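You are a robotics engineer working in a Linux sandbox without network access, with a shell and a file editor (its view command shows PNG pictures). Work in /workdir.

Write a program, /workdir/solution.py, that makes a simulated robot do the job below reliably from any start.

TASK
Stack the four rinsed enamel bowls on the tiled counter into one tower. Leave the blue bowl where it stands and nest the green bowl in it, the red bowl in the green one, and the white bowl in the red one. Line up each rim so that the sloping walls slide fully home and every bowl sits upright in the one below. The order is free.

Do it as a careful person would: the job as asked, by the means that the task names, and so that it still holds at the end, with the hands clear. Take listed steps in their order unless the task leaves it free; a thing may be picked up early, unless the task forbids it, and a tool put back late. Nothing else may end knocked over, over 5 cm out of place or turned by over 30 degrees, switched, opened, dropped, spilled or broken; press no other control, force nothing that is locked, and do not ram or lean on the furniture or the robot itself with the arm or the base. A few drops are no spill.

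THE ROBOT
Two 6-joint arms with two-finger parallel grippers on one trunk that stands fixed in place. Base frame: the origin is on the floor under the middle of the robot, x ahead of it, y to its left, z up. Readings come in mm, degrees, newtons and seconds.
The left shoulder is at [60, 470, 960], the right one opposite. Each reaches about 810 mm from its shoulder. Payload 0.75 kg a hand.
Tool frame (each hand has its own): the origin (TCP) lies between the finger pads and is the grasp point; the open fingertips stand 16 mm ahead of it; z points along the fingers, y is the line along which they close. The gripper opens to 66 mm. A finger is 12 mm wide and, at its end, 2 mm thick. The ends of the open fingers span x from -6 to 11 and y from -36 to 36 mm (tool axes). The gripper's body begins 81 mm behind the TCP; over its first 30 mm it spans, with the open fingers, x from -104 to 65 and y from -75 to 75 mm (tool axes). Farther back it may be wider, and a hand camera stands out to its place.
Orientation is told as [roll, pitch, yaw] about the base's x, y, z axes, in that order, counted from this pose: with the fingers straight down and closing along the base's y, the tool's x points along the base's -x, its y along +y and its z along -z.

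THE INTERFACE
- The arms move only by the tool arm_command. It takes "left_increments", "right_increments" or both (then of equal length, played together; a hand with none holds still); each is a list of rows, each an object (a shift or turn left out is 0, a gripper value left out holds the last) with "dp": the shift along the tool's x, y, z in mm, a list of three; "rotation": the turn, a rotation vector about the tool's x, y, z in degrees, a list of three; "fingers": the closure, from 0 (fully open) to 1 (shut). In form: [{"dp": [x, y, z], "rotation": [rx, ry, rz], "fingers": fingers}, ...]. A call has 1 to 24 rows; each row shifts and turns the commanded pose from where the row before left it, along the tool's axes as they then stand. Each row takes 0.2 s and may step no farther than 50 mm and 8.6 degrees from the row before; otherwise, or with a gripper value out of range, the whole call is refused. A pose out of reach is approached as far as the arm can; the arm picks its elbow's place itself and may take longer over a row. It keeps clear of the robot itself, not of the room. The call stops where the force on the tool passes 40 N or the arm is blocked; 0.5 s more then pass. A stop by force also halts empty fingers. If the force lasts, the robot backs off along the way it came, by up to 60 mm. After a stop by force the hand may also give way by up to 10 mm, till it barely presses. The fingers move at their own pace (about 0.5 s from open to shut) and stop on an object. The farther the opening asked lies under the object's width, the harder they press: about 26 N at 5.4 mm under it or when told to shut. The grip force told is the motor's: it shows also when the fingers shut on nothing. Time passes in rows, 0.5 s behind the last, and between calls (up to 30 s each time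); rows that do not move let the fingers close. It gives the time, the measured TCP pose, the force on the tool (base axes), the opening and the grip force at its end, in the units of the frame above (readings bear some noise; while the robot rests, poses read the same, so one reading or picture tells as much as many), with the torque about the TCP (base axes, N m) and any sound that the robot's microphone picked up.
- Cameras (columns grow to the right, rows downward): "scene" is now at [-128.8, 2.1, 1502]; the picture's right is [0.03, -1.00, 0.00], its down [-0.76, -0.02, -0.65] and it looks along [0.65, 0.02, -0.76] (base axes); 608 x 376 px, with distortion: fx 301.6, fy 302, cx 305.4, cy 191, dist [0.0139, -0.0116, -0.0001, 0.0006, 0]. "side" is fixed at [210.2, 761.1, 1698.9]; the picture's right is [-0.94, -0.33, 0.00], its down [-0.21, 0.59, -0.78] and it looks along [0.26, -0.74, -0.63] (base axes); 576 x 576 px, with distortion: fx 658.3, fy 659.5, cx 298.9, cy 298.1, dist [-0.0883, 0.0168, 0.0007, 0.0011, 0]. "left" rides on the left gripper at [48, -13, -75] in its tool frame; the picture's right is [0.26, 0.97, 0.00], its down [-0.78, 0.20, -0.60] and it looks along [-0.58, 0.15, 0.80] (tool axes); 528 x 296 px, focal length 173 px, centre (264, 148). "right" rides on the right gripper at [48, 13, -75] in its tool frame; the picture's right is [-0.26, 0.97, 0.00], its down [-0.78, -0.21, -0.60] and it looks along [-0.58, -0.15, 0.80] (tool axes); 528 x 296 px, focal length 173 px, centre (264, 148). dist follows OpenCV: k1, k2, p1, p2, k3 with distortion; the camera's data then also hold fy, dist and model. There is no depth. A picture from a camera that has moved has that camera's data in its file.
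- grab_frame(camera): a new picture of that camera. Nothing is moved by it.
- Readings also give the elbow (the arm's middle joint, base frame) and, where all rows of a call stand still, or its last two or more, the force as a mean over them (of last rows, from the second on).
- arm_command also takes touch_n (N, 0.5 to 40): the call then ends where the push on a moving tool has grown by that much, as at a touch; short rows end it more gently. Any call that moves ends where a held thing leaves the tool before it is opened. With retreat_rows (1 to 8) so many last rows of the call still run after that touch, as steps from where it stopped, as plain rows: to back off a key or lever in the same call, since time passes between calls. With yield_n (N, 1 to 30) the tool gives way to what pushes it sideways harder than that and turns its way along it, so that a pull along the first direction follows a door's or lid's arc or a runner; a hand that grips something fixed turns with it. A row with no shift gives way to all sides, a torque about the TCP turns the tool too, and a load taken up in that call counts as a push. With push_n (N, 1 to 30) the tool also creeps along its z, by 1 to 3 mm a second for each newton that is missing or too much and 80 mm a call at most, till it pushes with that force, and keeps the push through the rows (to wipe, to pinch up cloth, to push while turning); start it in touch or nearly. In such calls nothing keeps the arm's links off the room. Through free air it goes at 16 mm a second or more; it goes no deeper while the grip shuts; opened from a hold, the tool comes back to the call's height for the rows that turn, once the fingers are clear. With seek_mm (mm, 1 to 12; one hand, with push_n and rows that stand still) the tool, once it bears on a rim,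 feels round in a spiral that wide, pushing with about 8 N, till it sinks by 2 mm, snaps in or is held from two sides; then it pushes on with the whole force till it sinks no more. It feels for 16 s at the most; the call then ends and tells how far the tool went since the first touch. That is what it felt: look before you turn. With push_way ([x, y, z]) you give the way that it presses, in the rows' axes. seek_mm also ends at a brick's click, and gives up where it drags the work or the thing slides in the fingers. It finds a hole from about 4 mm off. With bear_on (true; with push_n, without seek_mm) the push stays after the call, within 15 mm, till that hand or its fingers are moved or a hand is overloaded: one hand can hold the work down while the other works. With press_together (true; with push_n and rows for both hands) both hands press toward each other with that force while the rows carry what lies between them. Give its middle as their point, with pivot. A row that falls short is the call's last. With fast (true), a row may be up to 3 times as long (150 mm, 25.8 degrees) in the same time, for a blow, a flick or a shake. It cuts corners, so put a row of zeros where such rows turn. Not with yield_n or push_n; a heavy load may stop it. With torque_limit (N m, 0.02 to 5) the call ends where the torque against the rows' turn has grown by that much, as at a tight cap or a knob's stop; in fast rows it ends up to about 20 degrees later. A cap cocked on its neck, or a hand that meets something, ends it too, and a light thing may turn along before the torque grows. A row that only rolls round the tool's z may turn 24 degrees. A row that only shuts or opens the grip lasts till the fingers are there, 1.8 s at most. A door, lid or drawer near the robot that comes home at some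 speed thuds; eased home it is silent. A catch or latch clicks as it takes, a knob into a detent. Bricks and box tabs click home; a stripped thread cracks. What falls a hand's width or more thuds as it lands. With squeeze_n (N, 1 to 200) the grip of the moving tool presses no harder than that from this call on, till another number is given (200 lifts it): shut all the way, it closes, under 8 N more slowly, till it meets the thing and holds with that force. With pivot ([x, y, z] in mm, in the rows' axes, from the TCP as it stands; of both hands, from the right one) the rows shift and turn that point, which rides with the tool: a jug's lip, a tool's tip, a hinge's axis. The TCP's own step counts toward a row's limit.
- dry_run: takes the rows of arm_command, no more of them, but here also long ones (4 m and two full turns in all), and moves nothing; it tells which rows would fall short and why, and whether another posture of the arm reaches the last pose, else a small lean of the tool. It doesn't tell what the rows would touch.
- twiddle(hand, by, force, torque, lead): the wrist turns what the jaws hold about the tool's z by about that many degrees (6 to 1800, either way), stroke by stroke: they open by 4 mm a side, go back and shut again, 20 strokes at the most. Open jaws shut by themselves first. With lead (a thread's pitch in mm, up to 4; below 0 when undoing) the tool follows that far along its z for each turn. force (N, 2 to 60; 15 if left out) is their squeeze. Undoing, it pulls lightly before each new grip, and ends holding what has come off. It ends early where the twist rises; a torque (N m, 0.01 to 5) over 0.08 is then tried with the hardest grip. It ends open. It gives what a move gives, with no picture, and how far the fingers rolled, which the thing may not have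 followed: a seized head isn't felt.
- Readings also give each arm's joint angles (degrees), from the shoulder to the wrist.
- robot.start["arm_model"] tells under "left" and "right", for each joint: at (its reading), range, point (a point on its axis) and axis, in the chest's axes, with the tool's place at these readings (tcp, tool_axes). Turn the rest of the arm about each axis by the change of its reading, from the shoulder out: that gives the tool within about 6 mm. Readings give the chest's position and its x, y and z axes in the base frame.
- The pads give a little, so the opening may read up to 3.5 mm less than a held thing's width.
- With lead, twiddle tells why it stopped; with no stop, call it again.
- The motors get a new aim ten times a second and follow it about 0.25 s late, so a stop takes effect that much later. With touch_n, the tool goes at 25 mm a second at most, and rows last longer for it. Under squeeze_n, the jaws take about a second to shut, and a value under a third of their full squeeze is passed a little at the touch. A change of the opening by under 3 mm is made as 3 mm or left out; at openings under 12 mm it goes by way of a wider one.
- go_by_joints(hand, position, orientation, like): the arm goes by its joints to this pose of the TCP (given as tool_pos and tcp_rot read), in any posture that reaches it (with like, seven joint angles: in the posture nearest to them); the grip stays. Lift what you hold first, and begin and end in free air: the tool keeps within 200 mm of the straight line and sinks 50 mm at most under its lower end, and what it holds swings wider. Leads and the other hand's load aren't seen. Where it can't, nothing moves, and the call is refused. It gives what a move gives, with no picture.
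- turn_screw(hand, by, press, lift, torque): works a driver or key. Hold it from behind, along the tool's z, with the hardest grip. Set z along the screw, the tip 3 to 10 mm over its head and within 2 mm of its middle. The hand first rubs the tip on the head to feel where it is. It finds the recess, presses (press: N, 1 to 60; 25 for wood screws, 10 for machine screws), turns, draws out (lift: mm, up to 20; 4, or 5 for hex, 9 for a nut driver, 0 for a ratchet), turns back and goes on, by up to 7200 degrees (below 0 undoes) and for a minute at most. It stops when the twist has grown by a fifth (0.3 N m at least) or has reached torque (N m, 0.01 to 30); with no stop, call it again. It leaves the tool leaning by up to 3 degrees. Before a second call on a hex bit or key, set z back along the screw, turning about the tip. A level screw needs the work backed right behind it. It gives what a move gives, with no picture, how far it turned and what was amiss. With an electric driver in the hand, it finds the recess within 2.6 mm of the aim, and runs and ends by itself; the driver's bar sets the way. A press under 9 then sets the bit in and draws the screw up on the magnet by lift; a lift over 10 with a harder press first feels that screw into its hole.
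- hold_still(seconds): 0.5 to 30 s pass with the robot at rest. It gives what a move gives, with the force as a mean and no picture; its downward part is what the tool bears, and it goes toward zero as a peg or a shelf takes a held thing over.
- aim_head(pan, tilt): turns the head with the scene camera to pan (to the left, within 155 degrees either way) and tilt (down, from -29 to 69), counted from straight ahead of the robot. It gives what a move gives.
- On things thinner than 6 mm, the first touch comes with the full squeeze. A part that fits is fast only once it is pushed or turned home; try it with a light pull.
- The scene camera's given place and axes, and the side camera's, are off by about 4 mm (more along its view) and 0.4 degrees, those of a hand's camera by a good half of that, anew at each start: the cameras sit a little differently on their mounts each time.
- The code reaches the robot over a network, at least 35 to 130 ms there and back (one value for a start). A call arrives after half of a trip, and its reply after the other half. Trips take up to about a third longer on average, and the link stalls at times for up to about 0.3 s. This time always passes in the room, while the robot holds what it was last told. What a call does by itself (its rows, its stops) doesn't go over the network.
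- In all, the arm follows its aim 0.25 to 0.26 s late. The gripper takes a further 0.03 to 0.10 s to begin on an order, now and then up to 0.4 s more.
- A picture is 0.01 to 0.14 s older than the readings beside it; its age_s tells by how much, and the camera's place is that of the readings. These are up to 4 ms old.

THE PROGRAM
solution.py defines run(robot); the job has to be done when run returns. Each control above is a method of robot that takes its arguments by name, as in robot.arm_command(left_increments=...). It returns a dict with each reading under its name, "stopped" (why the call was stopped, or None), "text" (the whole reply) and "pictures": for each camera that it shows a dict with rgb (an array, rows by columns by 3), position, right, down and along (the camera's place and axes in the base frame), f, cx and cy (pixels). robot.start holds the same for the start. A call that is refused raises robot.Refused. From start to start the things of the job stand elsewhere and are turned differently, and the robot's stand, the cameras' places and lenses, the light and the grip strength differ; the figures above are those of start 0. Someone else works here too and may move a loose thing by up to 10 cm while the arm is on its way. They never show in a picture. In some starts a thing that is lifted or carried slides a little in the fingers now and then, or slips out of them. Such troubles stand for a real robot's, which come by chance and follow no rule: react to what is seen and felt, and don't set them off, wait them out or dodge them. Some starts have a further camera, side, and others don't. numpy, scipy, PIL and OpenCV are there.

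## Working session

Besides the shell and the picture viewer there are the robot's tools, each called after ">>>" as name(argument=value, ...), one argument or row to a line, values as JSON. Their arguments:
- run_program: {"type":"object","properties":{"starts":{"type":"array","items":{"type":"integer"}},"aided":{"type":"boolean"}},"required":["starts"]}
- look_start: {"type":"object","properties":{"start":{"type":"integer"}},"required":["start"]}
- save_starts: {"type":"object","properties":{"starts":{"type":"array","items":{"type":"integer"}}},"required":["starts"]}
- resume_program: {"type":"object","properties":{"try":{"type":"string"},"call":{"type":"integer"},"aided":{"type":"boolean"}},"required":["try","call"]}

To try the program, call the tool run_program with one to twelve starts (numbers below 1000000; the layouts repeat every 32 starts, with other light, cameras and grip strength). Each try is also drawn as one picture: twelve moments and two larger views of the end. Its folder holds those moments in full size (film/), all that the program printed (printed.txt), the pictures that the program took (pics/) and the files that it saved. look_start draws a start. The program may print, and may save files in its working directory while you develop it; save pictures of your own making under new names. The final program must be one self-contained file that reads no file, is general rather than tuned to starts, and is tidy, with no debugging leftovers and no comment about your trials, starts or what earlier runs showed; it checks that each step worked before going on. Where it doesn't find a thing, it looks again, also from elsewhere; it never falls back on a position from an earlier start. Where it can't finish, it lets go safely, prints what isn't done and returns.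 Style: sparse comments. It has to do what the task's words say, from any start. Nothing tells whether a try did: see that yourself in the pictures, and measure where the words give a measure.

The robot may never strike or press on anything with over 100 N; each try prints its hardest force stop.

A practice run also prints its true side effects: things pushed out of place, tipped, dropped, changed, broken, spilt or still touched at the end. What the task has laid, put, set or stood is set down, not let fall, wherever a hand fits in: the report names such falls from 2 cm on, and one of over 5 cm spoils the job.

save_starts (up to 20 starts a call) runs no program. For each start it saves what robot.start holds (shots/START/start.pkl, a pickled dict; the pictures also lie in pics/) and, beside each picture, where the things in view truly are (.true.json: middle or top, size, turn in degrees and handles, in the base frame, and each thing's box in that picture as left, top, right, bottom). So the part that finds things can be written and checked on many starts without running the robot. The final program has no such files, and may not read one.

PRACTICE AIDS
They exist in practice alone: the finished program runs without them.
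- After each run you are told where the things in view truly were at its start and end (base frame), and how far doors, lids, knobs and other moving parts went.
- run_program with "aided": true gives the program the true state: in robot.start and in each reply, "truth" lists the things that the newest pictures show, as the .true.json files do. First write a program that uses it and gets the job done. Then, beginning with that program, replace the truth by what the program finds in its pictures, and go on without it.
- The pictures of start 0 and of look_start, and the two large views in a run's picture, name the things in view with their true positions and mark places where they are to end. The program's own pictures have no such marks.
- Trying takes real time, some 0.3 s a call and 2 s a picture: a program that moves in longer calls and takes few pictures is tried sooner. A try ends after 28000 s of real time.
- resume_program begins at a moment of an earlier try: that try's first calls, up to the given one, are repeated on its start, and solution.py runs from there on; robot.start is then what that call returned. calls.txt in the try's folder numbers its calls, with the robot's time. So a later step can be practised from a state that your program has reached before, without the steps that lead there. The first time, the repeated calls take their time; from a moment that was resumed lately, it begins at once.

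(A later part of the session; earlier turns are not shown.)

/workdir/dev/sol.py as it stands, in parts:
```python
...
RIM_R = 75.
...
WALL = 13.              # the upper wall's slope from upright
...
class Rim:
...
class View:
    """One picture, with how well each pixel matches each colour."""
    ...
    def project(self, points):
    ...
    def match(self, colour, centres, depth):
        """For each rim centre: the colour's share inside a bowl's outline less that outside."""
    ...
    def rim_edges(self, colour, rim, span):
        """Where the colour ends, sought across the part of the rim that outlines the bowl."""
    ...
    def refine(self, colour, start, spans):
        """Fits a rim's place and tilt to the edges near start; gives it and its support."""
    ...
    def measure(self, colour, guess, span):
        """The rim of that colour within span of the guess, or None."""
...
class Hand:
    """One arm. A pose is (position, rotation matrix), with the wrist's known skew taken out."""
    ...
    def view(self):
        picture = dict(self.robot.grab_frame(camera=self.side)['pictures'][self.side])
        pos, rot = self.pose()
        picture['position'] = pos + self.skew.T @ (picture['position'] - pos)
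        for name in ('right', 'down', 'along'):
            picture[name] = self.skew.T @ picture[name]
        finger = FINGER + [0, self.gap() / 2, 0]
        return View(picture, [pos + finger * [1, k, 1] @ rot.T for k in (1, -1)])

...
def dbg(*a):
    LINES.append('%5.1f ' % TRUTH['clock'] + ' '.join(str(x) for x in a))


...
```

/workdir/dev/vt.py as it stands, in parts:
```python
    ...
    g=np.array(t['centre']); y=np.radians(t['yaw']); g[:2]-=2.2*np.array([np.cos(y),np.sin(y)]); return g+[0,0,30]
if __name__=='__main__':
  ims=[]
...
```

View /workdir/runs/009_start0/film.png

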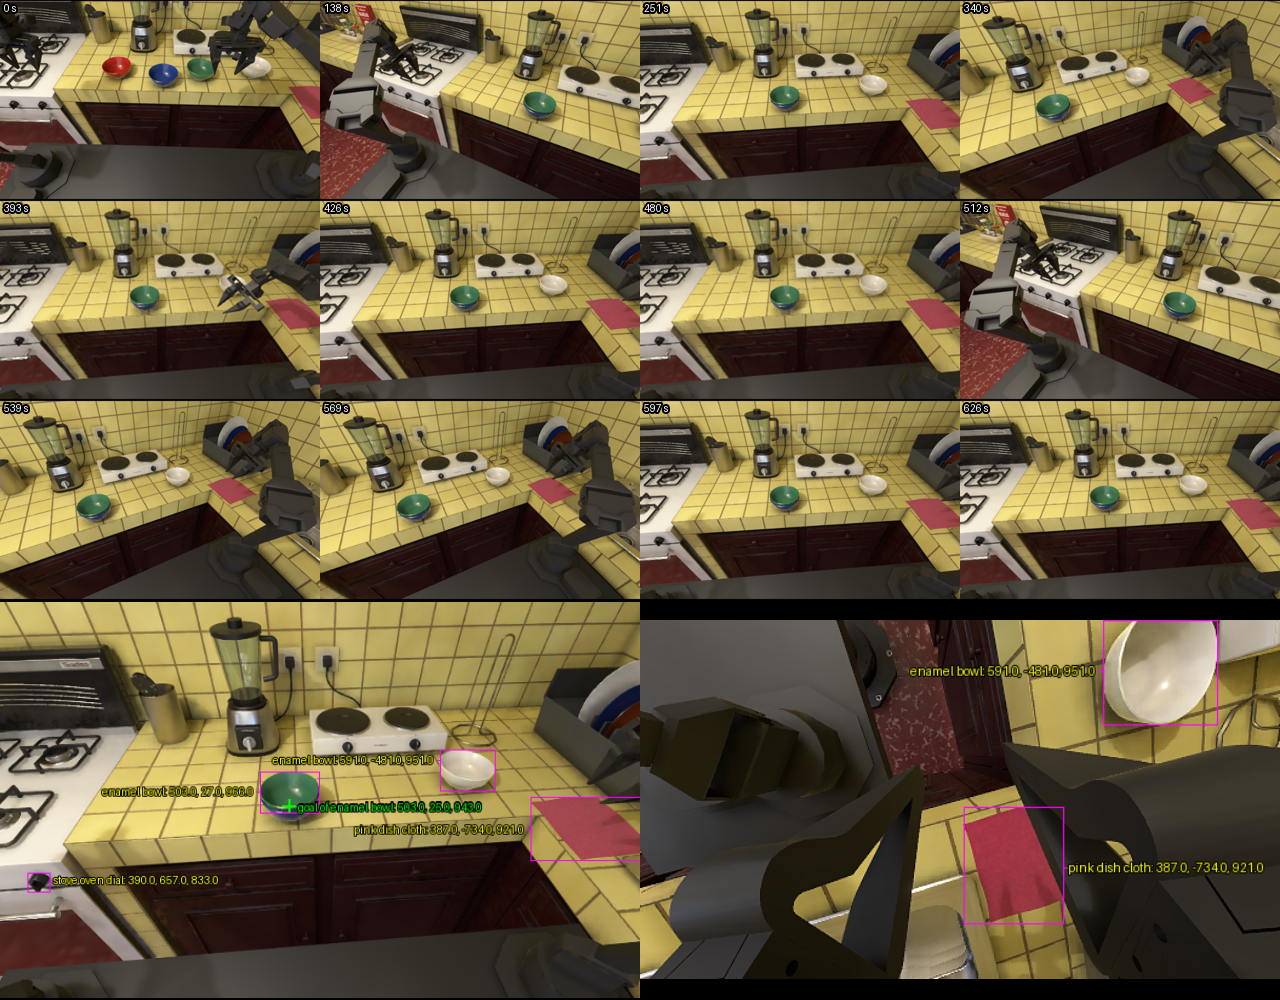

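```bash
cd /workdir && for s in 7 ; do echo == $s; grep -v survey runs/009_start$s/notes.txt | head -75 | cut -c1-200; done
```

```text
== 7
  7.6 PLAN green right lean 39 dist 644 relay None front 330.0
 12.1   look 1 blue vs guess [ 2.7 -2.4 -9.6] n [1.  0.8] sup 82 tipdepth -72.9 gap 65.9 | vs true [ 1.7 -2.6 -9.6] tilt 0 yaw 19.0
 15.8   look 2 green vs guess [-2.6  2.5 -7.6] n [-1.   0.5] sup 73 tipdepth -47.0 gap 40.0 | vs true [ 1.3 -0.2 -7.6] tilt 0 yaw 2.0
 17.6   look 3 green vs guess [-1.2  3.   1.6] n [-0.1  0.3] sup 58 tipdepth 7.6 gap 40.0 | vs true [-1.   3.3 -7.2] tilt 0 yaw 2.0
 18.6 grip green az -9 miss [-1.2 -0.4 -2. ] d 322 J [ 35.2  31.8 105.1]
 20.0 pinch gap 5.1
 25.2   look 4 green vs guess [-1.1 -5.5 -2.8] n [ 0.7 -0.1] sup 71 tipdepth -43.6 gap 40.2 | vs true [ -1.3   0.8 -10.1] tilt 0 yaw 39.0
 27.1   look 5 green vs guess [-1.9  2.5  1.6] n [-0.4  0.3] sup 58 tipdepth 7.8 gap 40.2 | vs true [-2.4  3.2 -7.7] tilt 0 yaw 39.0
 28.2 grip green az 12 miss [ 0.8 -0.6  0.4] d 340 J [44.5 51.3 74.6]
 29.4 pinch gap 4.1
 30.8   look 6 green vs guess [0.2 6.1 1.3] n [ 1.5 -1.5] sup 45 tipdepth 15.8 gap 4.1 | vs true [-1.2  0.9 -7.9] tilt 2 yaw 6.0
 33.8   look 7 green vs guess [ 0.4  4.9 -2.1] n [ 2.4 -3.2] sup 41 tipdepth 15.6 gap 3.2 | vs true [ 2.7 -1.2 -6.5] tilt 4 yaw 2.0
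 33.8 tower check 0.95 0.98 [21. -3.  0.]
 35.5 lag [ 1.8 -1.3  0.9] [7.4, 6.6, 5.1] d 537 J [ 18.2  57.6 123.8]
 39.9   look 9 green NONE
 39.9 SEAT green az 3 [ 0.2  5.6 15.5] tilt 3.1 lag [ 2.4  3.3 24.2] [6.0, 5.1, 15.9] TRUE (489,18,982 t2 y17) (489,18,1012 t5 y2)
 42.9   look 10 green vs guess [-0.8 -0.3 -0.5] n [-0.1  0.9] sup 44 tipdepth 14.6 gap 3.2 | vs true [ 3.5 -1.1 -3.2] tilt 2 yaw 23.0
 42.9 tower check 0.83 0.92 [22.7 -1.3  0. ]
 44.6 lag [0.4 1.1 2.6] [5.3, 7.9, 6.7] d 549 J [  0.8  54.8 155.7]
 49.0   look 12 green vs guess [-0.2  0.8  2.1] n [-3.4 -1. ] sup 44 tipdepth 14.8 gap 3.2 | vs true [-0.2 -0.1 -2.9] tilt 3 yaw 24.0
 49.0 SEAT green az -17 [0.7 3.3 7.4] tilt 3.5 lag [ 1.2  2.4 15.2] [-0.1, 0.1, 6.5] TRUE (489,21,982 t2 y24) (488,22,998 t3 y24)
 51.6   look 13 green vs guess [ 1.1  0.1 -8.1] n [3.3 0.3] sup 45 tipdepth 10.2 gap 3.0 | vs true [ 4.5 -1.5 -4.5] tilt 5 yaw 34.0
 51.6 tower check 0.91 0.97 [21.3  0.7  0. ]
 53.4 lag [  2.6   1.2 -18.4] [18.4, 20.4, 4.1] d 542 J [  9.3  54.7 139.6]
 58.0   look 15 green vs guess [-0.3 -0.8  4.1] n [-3.1  0.2] sup 41 tipdepth 11.9 gap 3.0 | vs true [-0.5  0.9 -4.1] tilt 2 yaw 34.0
 58.0 SEAT green az -7 [-2.5  2.   5.2] tilt 3.2 lag [ 0.5  2.8 11.7] [-1.8, -2.0, 6.0] TRUE (486,23,982 t2 y34) (486,22,997 t2 y34)
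 65.3   look 16 green vs guess [ 6.   5.9 -0.4] n [-1.2  0.3] sup 75 tipdepth -54.6 gap 40.0 | vs true [ 2.2 -1.2 -8.7] tilt 0 yaw 34.0
 65.3 INSPECT green pitch 14.6 tilt 1.3 TRUE (487,23,981 t0 y34) (487,23,996 t0 y34)
 69.1 PLAN red left lean 35 dist 619 relay None front 330.0
 73.2   look 18 green vs guess [ 4.8 -1.6 -1.1] n [-0.7 -0.2] sup 78 tipdepth -58.3 gap 65.9 | vs true [ 3.4 -3.8 -1.1] tilt 0 yaw 34.0
 76.8   look 19 red vs guess [ 1.  -0.9 -1.2] n [-0.3 -0.6] sup 73 tipdepth -31.9 gap 40.0 | vs true [ 2.7 -1.2 -1.2] tilt 0 yaw 5.0
 78.6   look 20 red vs guess [-0.9 -0.3  0.9] n [ 0.7 -2.7] sup 42 tipdepth 9.1 gap 40.0 | vs true [ 1.5 -2.  -0.8] tilt 0 yaw 5.0
 80.5 grip red az 21 miss [-0.3 -0.4 -0.5] d 430 J [ 19.3  39.4 120.4]
 81.7 pinch gap 7.0
 86.3   look 21 red vs guess [ 6.9 -6.5 -0.2] n [-0.4  2.3] sup 63 tipdepth -39.5 gap 40.0 | vs true [ 3.5 -3.6 -1.2] tilt 0 yaw 1.0
 88.2   look 22 red vs guess [-2.   1.4 -0.7] n [0.2 0.1] sup 45 tipdepth 9.3 gap 40.0 | vs true [ 1.1 -0.1 -2.8] tilt 0 yaw 1.0
 89.2 grip red az 1 miss [ 0.  -0.5 -1.7] d 443 J [36.5 52.6 85.8]
 90.4 pinch gap 3.2
 91.8   look 23 red vs guess [ 0.9  0.5 -1.5] n [3.8 0.2] sup 54 tipdepth 17.1 gap 3.0 | vs true [ 3.7 -0.3 -1.6] tilt 5 yaw 1.0
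 94.8   look 24 red vs guess [ 0.  -1.4 -1.4] n [ 0.3 -1.9] sup 47 tipdepth 15.5 gap 3.0 | vs true [ 1.  -4.7 -1.2] tilt 4 yaw 34.0
 94.8 tower check 1.00 1.00 [-0.8  1.6  0. ]
 96.5 lag [  1.4  -1.1 -16.9] [11.8, -12.9, 3.2] d 525 J [ 21.4  57.5 116.3]
101.0   look 26 red vs guess [-0.3  1.3  1.6] n [-2.2  1.5] sup 40 tipdepth 15.9 gap 3.0 | vs true [ 0.  -2.  -0.7] tilt 2 yaw 34.0
101.0 SEAT red az -6 [-2.4 -1.2  5.2] tilt 2.7 lag [-0.6 -3.6 14. ] [-5.7, 2.2, 7.1] TRUE (489,20,983 t3 y34) (489,20,998 t3 y34) (487,20,1015 t2 y34)
107.6   look 27 red vs guess [ 5.5 -4.4  2.1] n [-0. -1.] sup 66 tipdepth -40.6 gap 40.2 | vs true [ 1.9 -3.4  0.3] tilt 0 yaw 34.0
107.6 INSPECT red pitch 17.1 tilt 1.0 TRUE (489,20,981 t0 y34) (489,20,996 t0 y34) (489,20,1011 t0 y34)
111.2 PLAN white right lean 40 dist 652 relay None front 330.0
115.4   look 29 red vs guess [ 0.9 -3.4 -9.5] n [-0.4  1.7] sup 76 tipdepth -73.4 gap 40.0 | vs true [ 1.5 -2.2 -9.5] tilt 0 yaw 34.0
120.0   look 30 white vs guess [-4.6 11.9 -7.8] n [ 1.9 -0.7] sup 81 tipdepth -46.3 gap 40.0 | vs true [-1.9  5.3 -7.8] tilt 0 yaw 15.0
121.6   look 31 white NONE
121.6 TROUBLE the white bowl is not seen where it was
128.4 PLAN white right lean 40 dist 652 relay None front 330.0
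132.6   look 33 red vs guess [ 0.8 -3.4 -9.6] n [-0.4  1.6] sup 76 tipdepth -74.5 gap 40.0 | vs true [ 1.4 -2.3 -9.6] tilt 0 yaw 34.0
137.2   look 34 white vs guess [-4.8 11.9 -7.6] n [ 1.8 -0.6] sup 81 tipdepth -46.7 gap 40.0 | vs true [-2.1  5.3 -7.6] tilt 0 yaw 15.0
139.0   look 35 white vs guess [1.2 1.9 1. ] n [0.3 0.2] sup 63 tipdepth 8.3 gap 40.0 | vs true [ 1.   6.5 -4.9] tilt 0 yaw 15.0
140.0 grip white az -51 miss [-1.6  1.3 -2.9] d 333 J [ 36.2  31.7 104.9]
141.2 pinch gap 5.7
146.2   look 36 white vs guess [ 0.5  2.3 -2.6] n [ 0.1 -0.1] sup 81 tipdepth -43.3 gap 39.7 | vs true [-2.4  5.8 -7.5] tilt 0 yaw 18.0
148.0   look 37 white NONE
148.0 TROUBLE the white bowl is not seen where it was
154.4 PLAN white right lean 40 dist 653 relay None front 330.0
158.6   look 39 red vs guess [ 0.4 -4.2 -9.4] n [-0.2  1.7] sup 78 tipdepth -74.7 gap 39.7 | vs true [ 1.3 -2.3 -9.4] tilt 0 yaw 34.0
163.4   look 40 white vs guess [-7.8 11.9 -9.6] n [ 1.7 -0.9] sup 80 tipdepth -49.2 gap 39.7 | vs true [-4.5  6.6 -9.6] tilt 0 yaw 18.0
165.2   look 41 white NONE
165.2 TROUBLE the white bowl is not seen where it was
171.8 PLAN white right lean 40 dist 653 relay None front 330.0
176.0   look 43 red vs guess [ 0.7 -3.6 -9.7] n [-0.5  1.7] sup 75 tipdepth -74.7 gap 39.7 | vs true [ 1.6 -2.2 -9.7] tilt 0 yaw 34.0
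180.8   look 44 white vs guess [ -7.4  12.2 -10. ] n [ 1.9 -0.9] sup 79 tipdepth -50.0 gap 39.7 | vs true [ -4.6   6.5 -10. ] tilt 0 yaw 18.0
182.6   look 45 white NONE
182.6 TROUBLE the white bowl is not seen where it was
188.8 PLAN white right lean 40 dist 653 relay None front 330.0
192.9   look 47 red vs guess [ 0.4 -3.8 -9.8] n [-0.4  1.7] sup 75 tipdepth -75.1 gap 39.7 | vs true [ 1.3 -2.3 -9.8] tilt 0 yaw 34.0
197.7   look 48 white vs guess [-7.8 12.2 -9.7] n [ 2. -1.] sup 76 tipdepth -47.8 gap 39.7 | vs true [-4.6  6.3 -9.7] tilt 0 yaw 18.0
199.6   look 49 white vs guess [1.3 2.3 1.4] n [0.4 0.6] sup 59 tipdepth 7.6 gap 39.7 | vs true [-1.1  7.5 -6. ] tilt 0 yaw 18.0
200.6 grip white az -32 miss [-0.5  0.  -0.6] d 354 J [45.4 50.2 76.1]
```

```bash
cd /workdir && ls runs/009_start0 runs/009_start0/film; grep -n -i "left the tool" -B6 -A4 runs/009_start0/calls.txt | cut -c1-400 | head -40
```

```text
runs/009_start0:
calls.txt
film
film.png
log.pkl
notes.txt
pics
printed.txt
solution.py

runs/009_start0/film:
00_0s.png
01_138s.png
02_251s.png
03_340s.png
04_393s.png
05_426s.png
06_480s.png
07_512s.png
08_539s.png
09_569s.png
10_597s.png
11_626s.png
```

```bash
cd /workdir && for s in 2 ; do echo == $s; grep -v survey runs/009_start$s/notes.txt | grep -v 'tower check' | grep -v '  look' | cut -c1-220; done; echo; grep -v survey runs/009_start10/notes.txt | grep -v 'tower check' | grep -v '  look' | head -40 | cut -c1-220;  sed -n 85,112p runs/009_start0/calls.txt | cut -c1-300
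```

```text
== 2
  7.5 PLAN green right lean 35 dist 575 relay [480. -78. 981.] front 434.0
 14.9 grip green az -21 miss [ 0.  -0.4  0.1] d 417 J [ 25.5  37.2 114.5]
 16.1 pinch gap 3.1
 22.0 lag [-0.   0.9  6.6] [1.4, 2.0, 5.6] d 465 J [ 20.5  46.  119.8]
 24.4 set down lag [ 1.1  2.1 10.5]
 32.8 PLAN green left lean 48 dist 708 relay None front 434.0
 42.0 TROUBLE the green bowl is not seen where it was
 49.8 PLAN green left lean 48 dist 709 relay None front 434.0
 58.9 TROUBLE the green bowl is not seen where it was
 66.6 PLAN green left lean 48 dist 708 relay None front 434.0
 75.6 TROUBLE the green bowl is not seen where it was
 83.0 PLAN green left lean 48 dist 709 relay None front 434.0
 92.1 TROUBLE the green bowl is not seen where it was
100.2 PLAN green left lean 48 dist 708 relay None front 434.0
109.2 TROUBLE the green bowl is not seen where it was
117.1 PLAN green left lean 48 dist 709 relay None front 434.0
126.1 TROUBLE the green bowl is not seen where it was
134.2 PLAN green left lean 48 dist 709 relay None front 434.0
143.3 TROUBLE the green bowl is not seen where it was
151.5 PLAN green left lean 48 dist 709 relay None front 434.0
160.7 TROUBLE the green bowl is not seen where it was
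168.6 PLAN green left lean 48 dist 709 relay None front 434.0
177.5 TROUBLE the green bowl is not seen where it was
185.8 PLAN green left lean 48 dist 709 relay None front 434.0
195.8 grip green az -3 miss [  0.6  -0.3 -14.7] d 517 J [ 44.8  38.7 102. ]
201.4 grip green az -4 miss [ 0.3 -0.3 -2.1] d 515 J [ 46.2  38.5 100.5]
202.6 pinch gap 7.4
209.5 grip green az -23 miss [ 0.4 -1.2 -7. ] d 544 J [51.  61.  83.5]
215.3 grip green az -23 miss [ -0.5  -1.4 -12.8] d 544 J [51.  61.1 83.8]
221.2 grip green az -23 miss [ 0.1 -0.  -8.9] d 540 J [51.8 60.8 82.2]
222.6 TROUBLE no firm grip on the green bowl
229.7 PLAN green left lean 48 dist 709 relay None front 434.0
240.2 grip green az -23 miss [  1.1  -0.5 -16.8] d 536 J [51.9 59.5 82. ]
245.8 grip green az -23 miss [ -0.4  -0.4 -11. ] d 532 J [52.1 60.  81. ]
251.5 grip green az -24 miss [-0.5 -1.1 -6.1] d 532 J [52.5 61.  80.3]
257.1 grip green az -24 miss [ 0.3 -0.9 -2.5] d 532 J [52.5 60.8 80.4]
258.3 pinch gap 3.2
264.3 lag [ 2.9  2.2 -1. ] [0.1, -0.4, 4.6] d 569 J [ 11.   38.9 148.6]
268.7 SEAT green az 28 [-0.5 -3.6 -0.3] tilt 2.2 lag [ 3.5 -1.6  9.7] [8.0, -6.9, 10.4] TRUE (621,21,982 t3 y28) (619,20,999 t1 y28)
275.2 INSPECT green pitch 11.7 tilt 2.1 TRUE (623,21,981 t0 y28) (622,21,996 t0 y28)
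279.3 PLAN red left lean 48 dist 721 relay None front 434.0
289.7 grip red az 19 miss [ 0.  -0.6 -1.1] d 363 J [62.  34.6 77.4]
290.9 pinch gap 3.2
297.6 lag [-0.6  0.  -5. ] [-18.8, 16.1, -6.3] d 568 J [ 15.6  35.6 143.1]
302.2 SEAT red az 26 [ 0.2 -0.9  4.1] tilt 2.7 lag [ 0.8 -1.5 13.3] [-8.2, 5.0, 5.6] TRUE (626,20,983 t3 y25) (626,20,998 t3 y26) (625,19,1015 t2 y25)
308.5 INSPECT red pitch 17.5 tilt 1.1 TRUE (626,21,981 t0 y25) (627,21,996 t0 y25) (627,21,1011 t0 y25)
312.4 PLAN white right lean 35 dist 591 relay [480. -54. 981.] front 434.0
317.9 TROUBLE the white bowl is not seen where it was
324.5 PLAN white right lean 35 dist 591 relay [480. -54. 981.] front 434.0
331.0 grip white az -47 miss [ 0.7  1.4 -0.5] d 360 J [ 27.4  35.5 112.2]
332.2 pinch gap 6.7
340.3 grip white az -27 miss [-0.2  0.5 -0.8] d 378 J [39.5 51.2 80.7]
341.5 pinch gap 3.2
349.6 lag [0.7 0.6 5.6] [1.9, 1.6, 5.9] d 489 J [ 18.9  47.5 122.9]
352.0 set down lag [ 1.5  1.1 10.1]
360.3 PLAN white left lean 48 dist 727 relay None front 434.0
368.8 grip white az -2 miss [ 0.9 -0.8 -3.6] d 508 J [ 45.   36.2 102. ]
370.2 pinch gap 4.3
376.9 grip white az -21 miss [-0.6 -0.4 -0.7] d 534 J [52.6 58.7 81.7]
378.1 pinch gap 5.6
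385.2 grip white az -1 miss [ 0.3 -0.8 -4.7] d 503 J [47.7 36.3 98.7]
390.7 grip white az -2 miss [-0.4 -1.2  0.4] d 504 J [48.2 36.7 98.5]
391.9 pinch gap 6.7
399.8 grip white az -22 miss [-0.3 -0.3 -2.2] d 532 J [53.1 59.5 80.4]
401.0 pinch gap 3.2
407.1 lag [ 0.   0.7 -5.1] [-18.9, 14.6, -5.2] d 568 J [ 18.4  33.5 139.5]
411.6 SEAT white az 25 [ 1.5 -1.9  2.7] tilt 5.6 lag [ 2.  -1.9 13.6] [13.6, -12.1, 13.9] TRUE (632,18,982 t2 y25) (632,18,997 t2 y25) (632,18,1012 t2 y25) (632,16,1030 t4 y25)
417.9 INSPECT white pitch 17.3 tilt 4.1 TRUE (632,18,981 t0 y25) (633,18,996 t0 y25) (633,18,1011 t0 y25) (633,17,1028 t3 y25)

  7.6 PLAN green right lean 35 dist 618 relay None front 334.0
 18.0 grip green az -18 miss [ 0.2  0.5 -0.2] d 386 J [ 20.6  30.1 118.6]
 19.1 pinch gap 3.1
 24.9 lag [-0.4 -0.4  3.2] [1.9, 2.3, 5.9] d 518 J [ 12.2  50.8 126.9]
 29.3 SEAT green az 4 [1.9 4.4 4.4] tilt 2.0 lag [ 0.6  3.1 16. ] [6.0, 5.0, 13.7] TRUE (469,-3,981 t1 y5) (469,-2,996 t1 y5)
 35.4 INSPECT green pitch 17.1 tilt 0.7 TRUE (469,-3,981 t0 y4) (469,-3,996 t0 y4)
 38.9 PLAN red left lean 36 dist 624 relay None front 334.0
 49.4 grip red az 18 miss [-1.7  1.8 -4.7] d 400 J [ 24.8  38.6 117. ]
 55.6 grip red az 18 miss [ 0.5 -0.  -1. ] d 403 J [ 25.3  39.2 115.7]
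 56.8 pinch gap 5.8
 63.6 TROUBLE the red bowl is not seen where it was
 70.9 PLAN red left lean 36 dist 624 relay None front 334.0
 80.0 TROUBLE the red bowl is not seen where it was
 86.8 PLAN red left lean 36 dist 624 relay None front 334.0
 95.9 TROUBLE the red bowl is not seen where it was
102.6 PLAN red left lean 36 dist 624 relay None front 334.0
112.8 grip red az -3 miss [-0.2 -1.6 -0.1] d 422 J [41.6 53.3 82.3]
114.0 pinch gap 6.8
121.5 grip red az 18 miss [ 0.9  0.6 -2.1] d 417 J [ 24.7  38.9 117.5]
122.7 pinch gap 3.1
128.7 lag [  3.2   0.6 -14.6] [9.9, -10.6, 4.4] d 535 J [ 12.6  57.2 135.1]
133.1 SEAT red az 3 [-0.4 -1.2  2.3] tilt 2.7 lag [ 2.9 -2.  11.2] [5.4, -7.7, 13.2] TRUE (471,-7,982 t2 y3) (471,-7,997 t2 y3) (470,-7,1013 t1 y3)
140.9 INSPECT red pitch 16.2 tilt 0.2 TRUE (471,-6,981 t0 y4) (471,-6,996 t0 y4) (471,-6,1011 t0 y4)
144.5 PLAN white right lean 36 dist 625 relay None front 334.0
152.5 TROUBLE the white bowl is not seen where it was
158.8 PLAN white right lean 36 dist 625 relay None front 334.0
167.0 TROUBLE the white bowl is not seen where it was
173.1 PLAN white right lean 36 dist 625 relay None front 334.0
181.1 TROUBLE the white bowl is not seen where it was
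187.1 PLAN white right lean 36 dist 625 relay None front 334.0
195.2 TROUBLE the white bowl is not seen where it was
201.3 PLAN white right lean 36 dist 625 relay None front 334.0
209.4 TROUBLE the white bowl is not seen where it was
215.3 PLAN white right lean 36 dist 625 relay None front 334.0
223.3 TROUBLE the white bowl is not seen where it was
229.2 PLAN white right lean 36 dist 625 relay None front 334.0
237.2 TROUBLE the white bowl is not seen where it was
243.5 PLAN white right lean 36 dist 625 relay None front 334.0
251.6 TROUBLE the white bowl is not seen where it was
257.6 PLAN white right lean 36 dist 625 relay None front 334.0
85 111.6 s arm_command
86 111.6 s grab_frame
87 113.4 s arm_command
88 116.5 s arm_command
89 116.6 s grab_frame
90 119.7 s arm_command
91 123.7 s arm_command
92 123.8 s grab_frame
93 124.8 s arm_command
94 127.6 s arm_command
95 127.7 s grab_frame
96 128.9 s arm_command
97 130.5 s arm_command
98 132.4 s arm_command
99 134.4 s arm_command
100 134.4 s grab_frame
101 135.8 s aim_head
102 135.9 s grab_frame
103 137.5 s aim_head
104 137.6 s grab_frame
105 139.1 s aim_head
106 139.1 s grab_frame
107 140.9 s arm_command
108 140.9 s grab_frame
109 142.7 s arm_command
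110 145.9 s arm_command
111 145.9 s grab_frame
112 149.1 s arm_command
```

```bash
cd /workdir && cat > dev/lv.py <<'E'
import sys; sys.path.insert(0,'dev')
from sol import *
class Rb: pass
def load(run): return pickle.load(open(f'runs/{run}/log.pkl','rb'))
def view_of(e):
    if e['cam']=='scene': return View(e['pic']),None
    r=Rb(); r.start=e['state']; r.grab_frame=lambda camera:{'pictures':{camera:e['pic']}}
    h=Hand(r,e['cam']); h.skew=e.get('skew',np.eye(3)); return h.view(),h
def draw(e,refit=True,S=2,maps=False):
    v,h=view_of(e)
    im=np.array(e['pic']['rgb']).copy()
    if maps and 'colour' in e: im=(np.dstack([v.maps[e['colour']]]*3)*255).astype(np.uint8)
    im[v.clear<0.5]=(im[v.clear<0.5]*0.5+[60,0,60]).astype(np.uint8)
    im=cv2.resize(im,None,fx=S,fy=S,interpolation=cv2.INTER_CUBIC)
    def ring(r,c): 
        for p in v.project(r.ring(np.arange(0,360,4.))): cv2.circle(im,tuple(int(x) for x in (p+.5)*S-.5),1,c,-1)
    txt=''
    if 'guess' in e:
        g=Rim(*e['guess']); ring(g,(0,255,255))
        r=v.measure(e['colour'],g,e.get('span',40)) if refit else (e['rim'] and Rim(*e['rim']))
        if r is not None:
            ring(r,(255,0,255))
            if hasattr(r,'dbg'):
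                for p,m in zip(r.dbg[1],r.dbg[2]): cv2.circle(im,tuple(int(x) for x in (p+.5)*S-.5),2,(0,255,0) if abs(m)<1.5 else (255,0,0),-1)
                txt='%s sup %.0f'%(r.centre-g.centre,r.support)
        else: txt='NONE'
    cv2.putText(im,txt,(5,20),0,0.6,(255,255,255),2)
    return im
def mont(ims,cols,out='v.png',scale=1):
    H=max(i.shape[0] for i in ims); W=max(i.shape[1] for i in ims)
    M=np.zeros((H*((len(ims)+cols-1)//cols),W*cols,3),np.uint8)
    for k,i in enumerate(ims): M[k//cols*H:k//cols*H+i.shape[0],k%cols*W:k%cols*W+i.shape[1]]=i
    if scale!=1: M=cv2.resize(M,None,fx=scale,fy=scale,interpolation=cv2.INTER_AREA)
    cv2.imwrite(out,M[...,::-1])
if __name__=='__main__':
    ims=[]; maps='-m' in sys.argv
    for a in sys.argv[1:]:
        if a=='-m': continue
        run,idx=a.split(':'); L=load(run)
        for i in idx.split(','): ims.append(draw(L[int(i)],maps=maps))
    mont(ims,2,scale=0.75)
E
grep NONE runs/009_start2/notes.txt | head -12; grep NONE runs/009_start10/notes.txt | head -5;  python dev/lv.py 009_start0:27,28 009_start7:9,31,37,35
```

```text
 42.0   look 8 green NONE
 58.9   look 12 green NONE
 75.6   look 16 green NONE
 92.1   look 20 green NONE
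109.2   look 24 green NONE
126.1   look 28 green NONE
143.3   look 32 green NONE
160.7   look 36 green NONE
177.5   look 40 green NONE
295.8   look 73 red NONE
317.9   look 79 white NONE
347.4   look 86 white NONE
 63.6   look 16 red NONE
 80.0   look 20 red NONE
 95.9   look 24 red NONE
152.5   look 38 white NONE
167.0   look 41 white NONE
```

View /workdir/v.png

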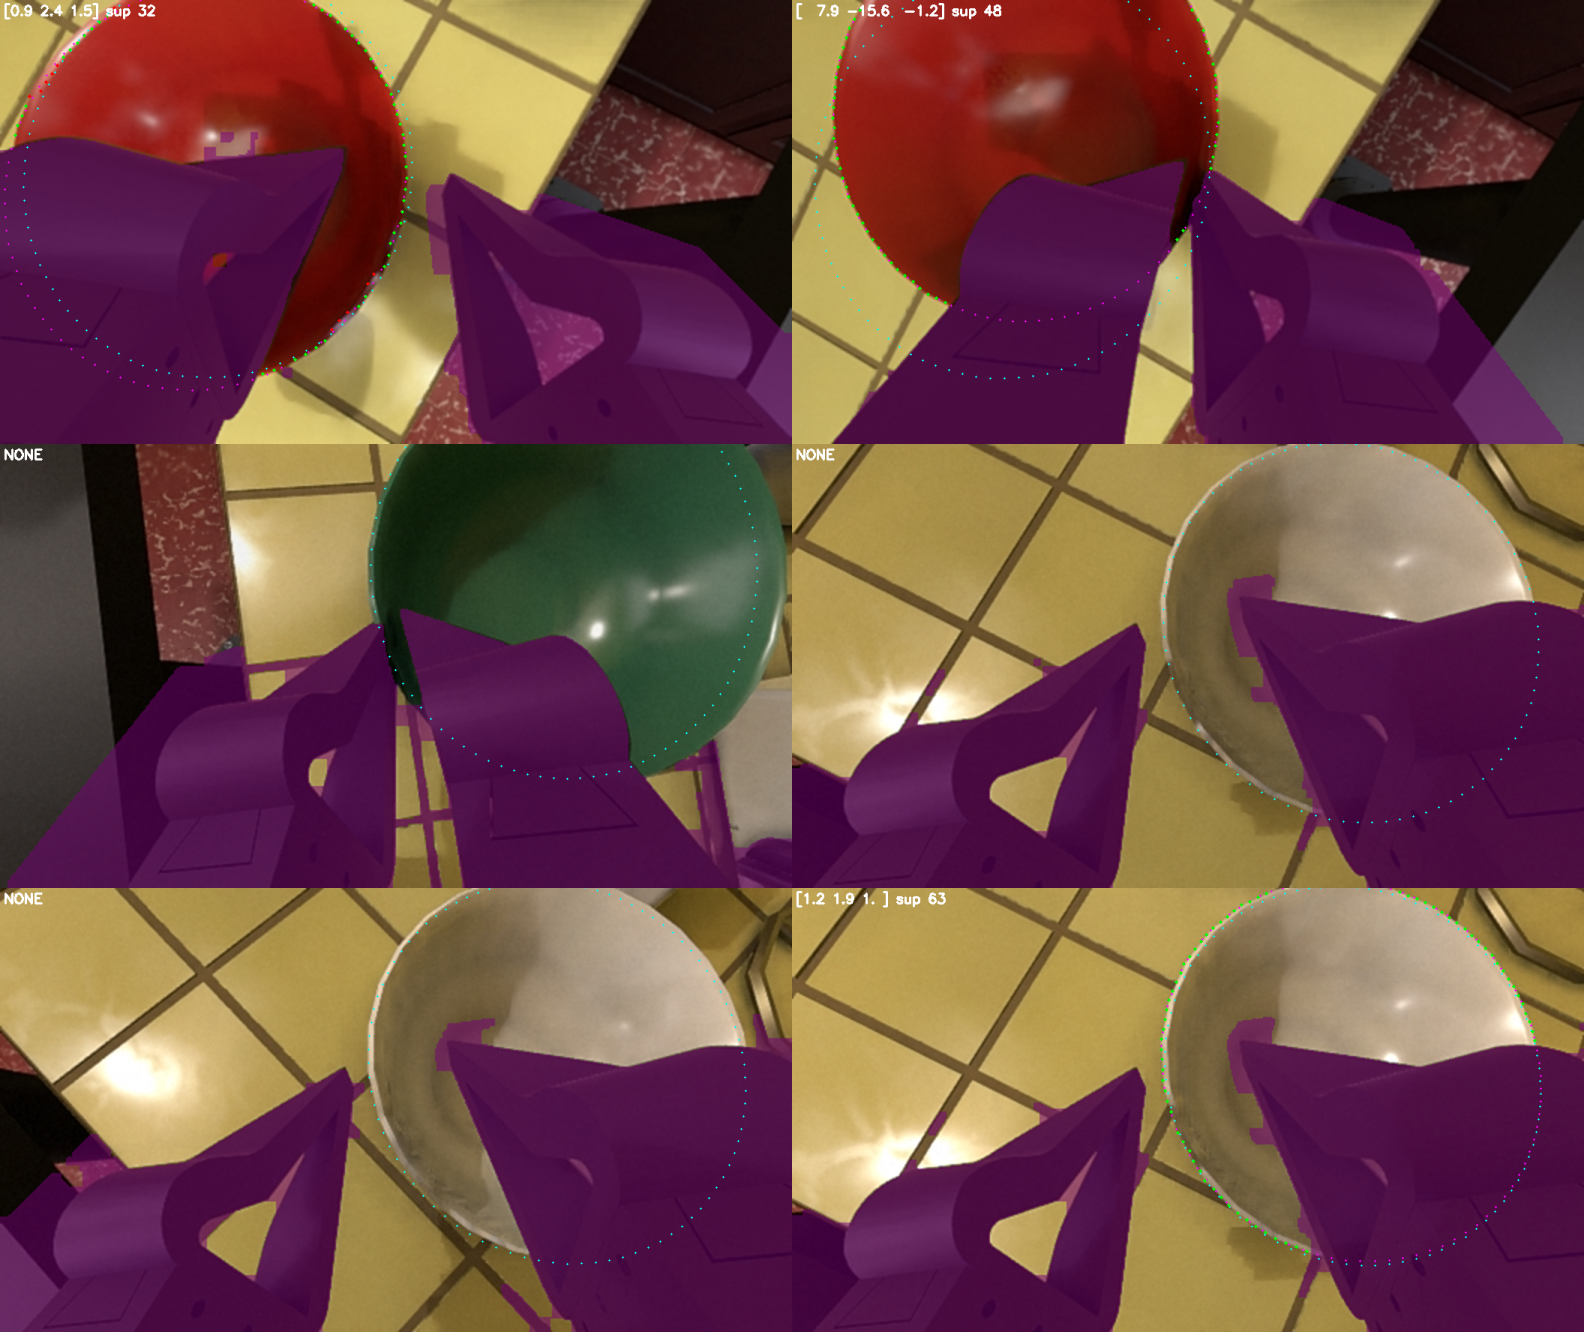

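```bash
cd /workdir && python dev/lv.py 009_start2:8,73,79,86 009_start10:16,38 -m; cp v.png v2.png;  python dev/lv.py 009_start2:8,73,79,86 009_start10:16,38
```

```text
(no output)
```

View /workdir/v.png

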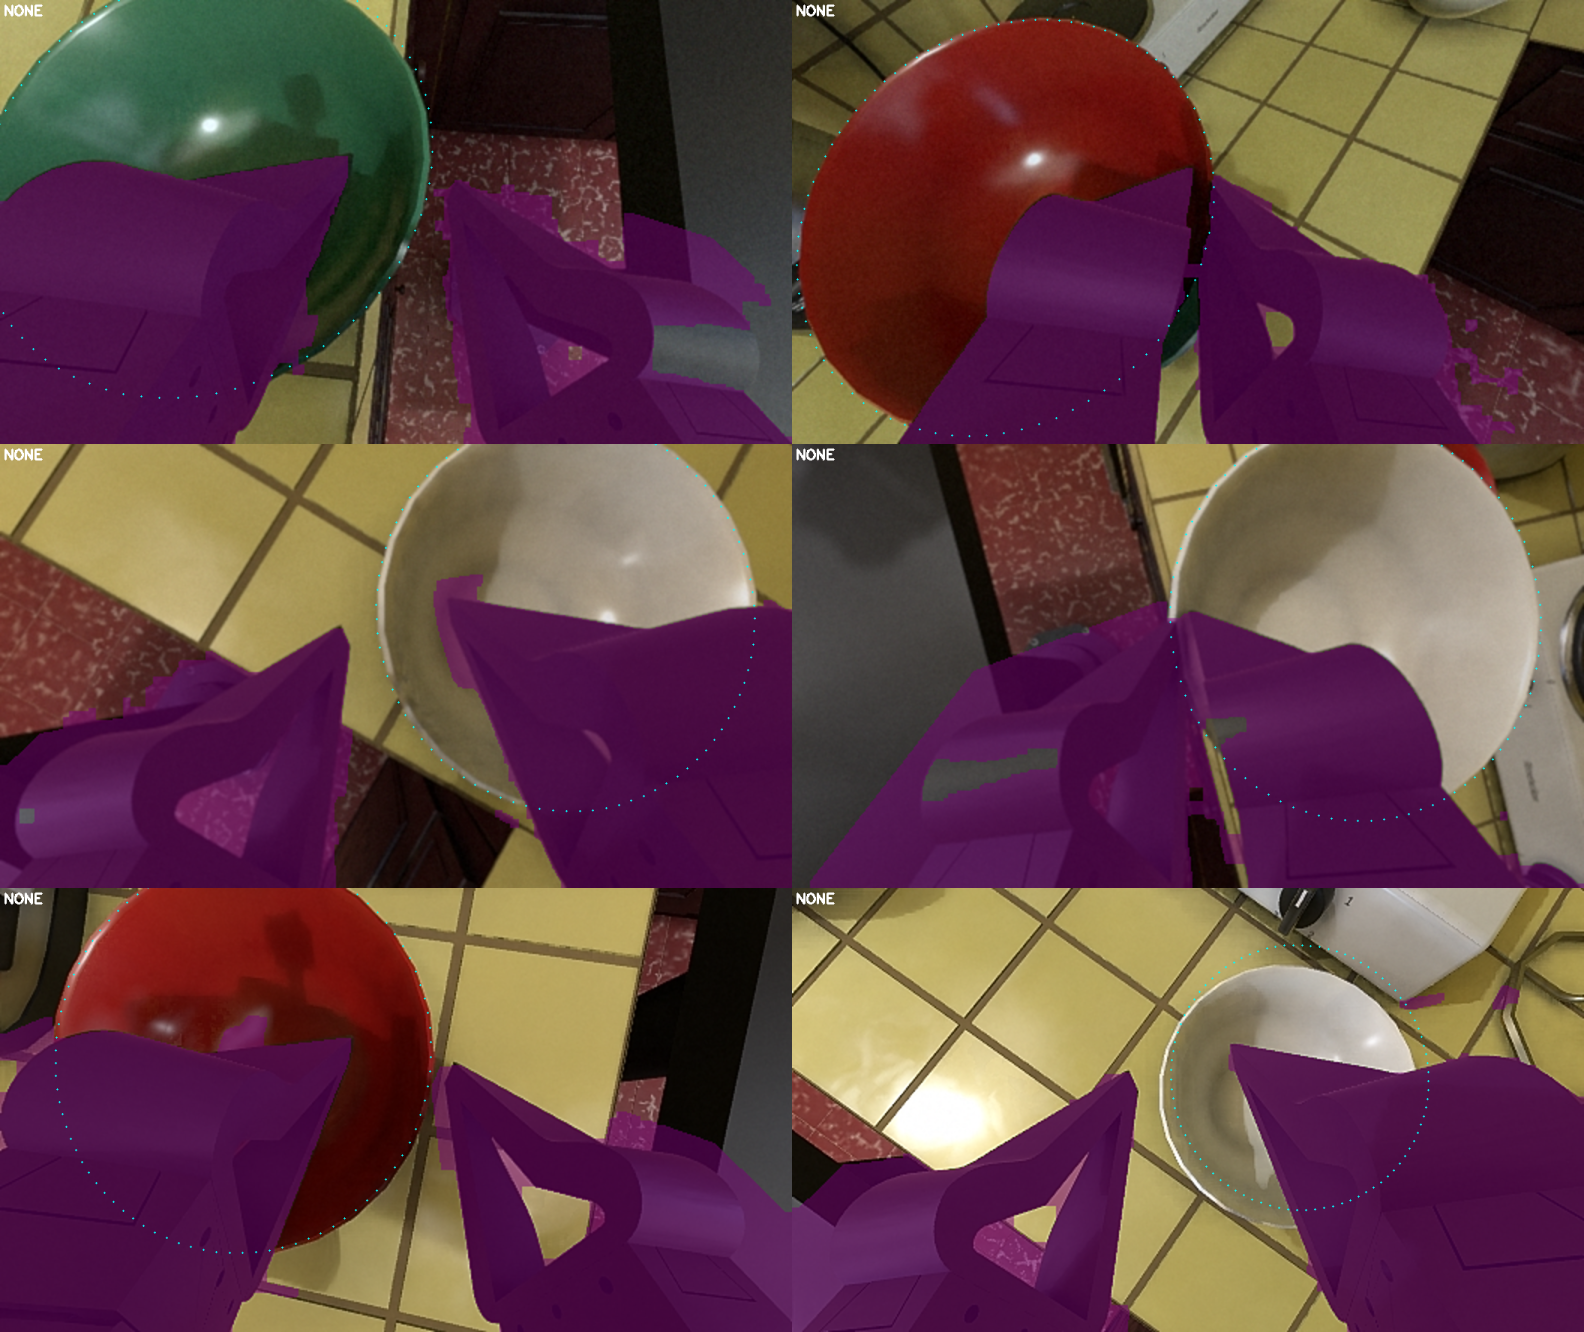

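View /workdir/v2.png

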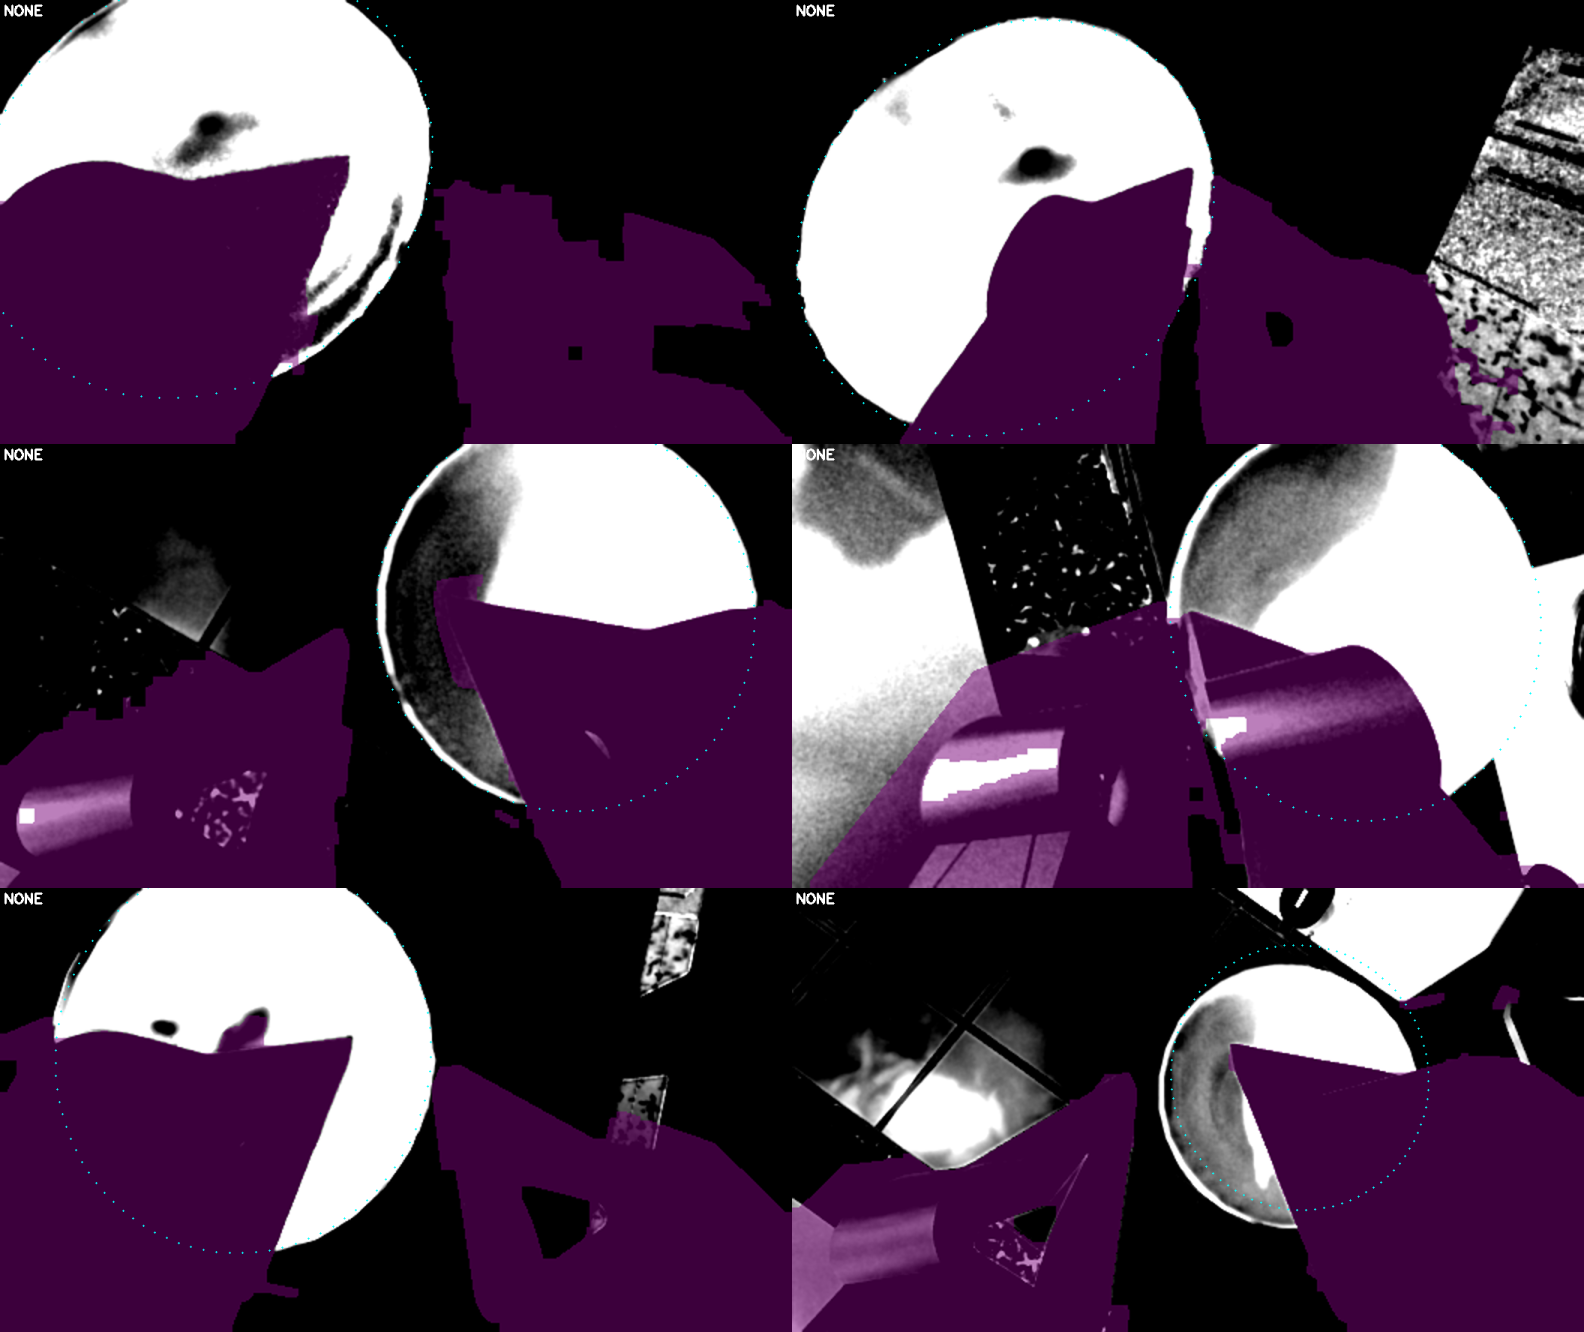

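```bash
cd /workdir && cat > dev/t_why.py <<'E'
import sys; sys.path.insert(0,'dev')
from lv import *
for a in sys.argv[1:]:
    run,idx=a.split(':'); L=load(run)
    for i in idx.split(','):
        e=L[int(i)]; v,h=view_of(e); g=Rim(*e['guess']); c=e['colour']
        ang,ed,out=v.rim_edges(c,g,14)
        pts=g.ring(np.arange(0,360,3.)); outward=(pts-g.centre)/RIM_R-np.tan(np.radians(WALL+6))*g.normal
        print(a,i,c,'outline n',(((v.eye-pts)*outward).sum(1)<0).sum(),'edges',len(ang),'gap',np.diff(np.r_[ang,ang[0]+360]).max(),'match %.2f'%v.match(c,g.centre[None],61.)[0],'eye',v.eye-g.centre, 'ref',v.refine(c,g,(24,14,8,4,3))[1])
E
python dev/t_why.py 009_start2:8,73,79,86 009_start10:16,38 009_start7:9,31,37
```

```text
009_start2:8,73,79,86 8 green outline n 120 edges 53 gap 129.0 match 0.30 eye [-70.4  34.1  76.7] ref 42.82652216883453
009_start2:8,73,79,86 73 red outline n 120 edges 85 gap 78.0 match 0.17 eye [-88.   -8.2  71.8] ref 61.37043062111728
009_start2:8,73,79,86 79 white outline n 120 edges 60 gap 114.0 match 0.30 eye [-57.3  51.5  93.5] ref 55.77597735222365
009_start2:8,73,79,86 86 white outline n 120 edges 41 gap 81.0 match 0.21 eye [-80.1   0.8  89.7] ref 36.9342764389968
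009_start10:16,38 16 red outline n 120 edges 59 gap 117.0 match 0.20 eye [-73.3  10.   92.4] ref 45.61377855365422
009_start10:16,38 38 white outline n 120 edges 87 gap 102.0 match 0.11 eye [-62.9  47.  141.3] ref 79.60884165190424
009_start7:9,31,37 9 green outline n 120 edges 37 gap 111.0 match 0.08 eye [-81.5 -24.7  84.3] ref 36.80807409887804
009_start7:9,31,37 31 white outline n 120 edges 67 gap 117.0 match 0.39 eye [-58.5  49.   94.7] ref 65.44553083508782
009_start7:9,31,37 37 white outline n 120 edges 62 gap 114.0 match 0.45 eye [-72.5  24.9  93.1] ref 57.75610471094293
```

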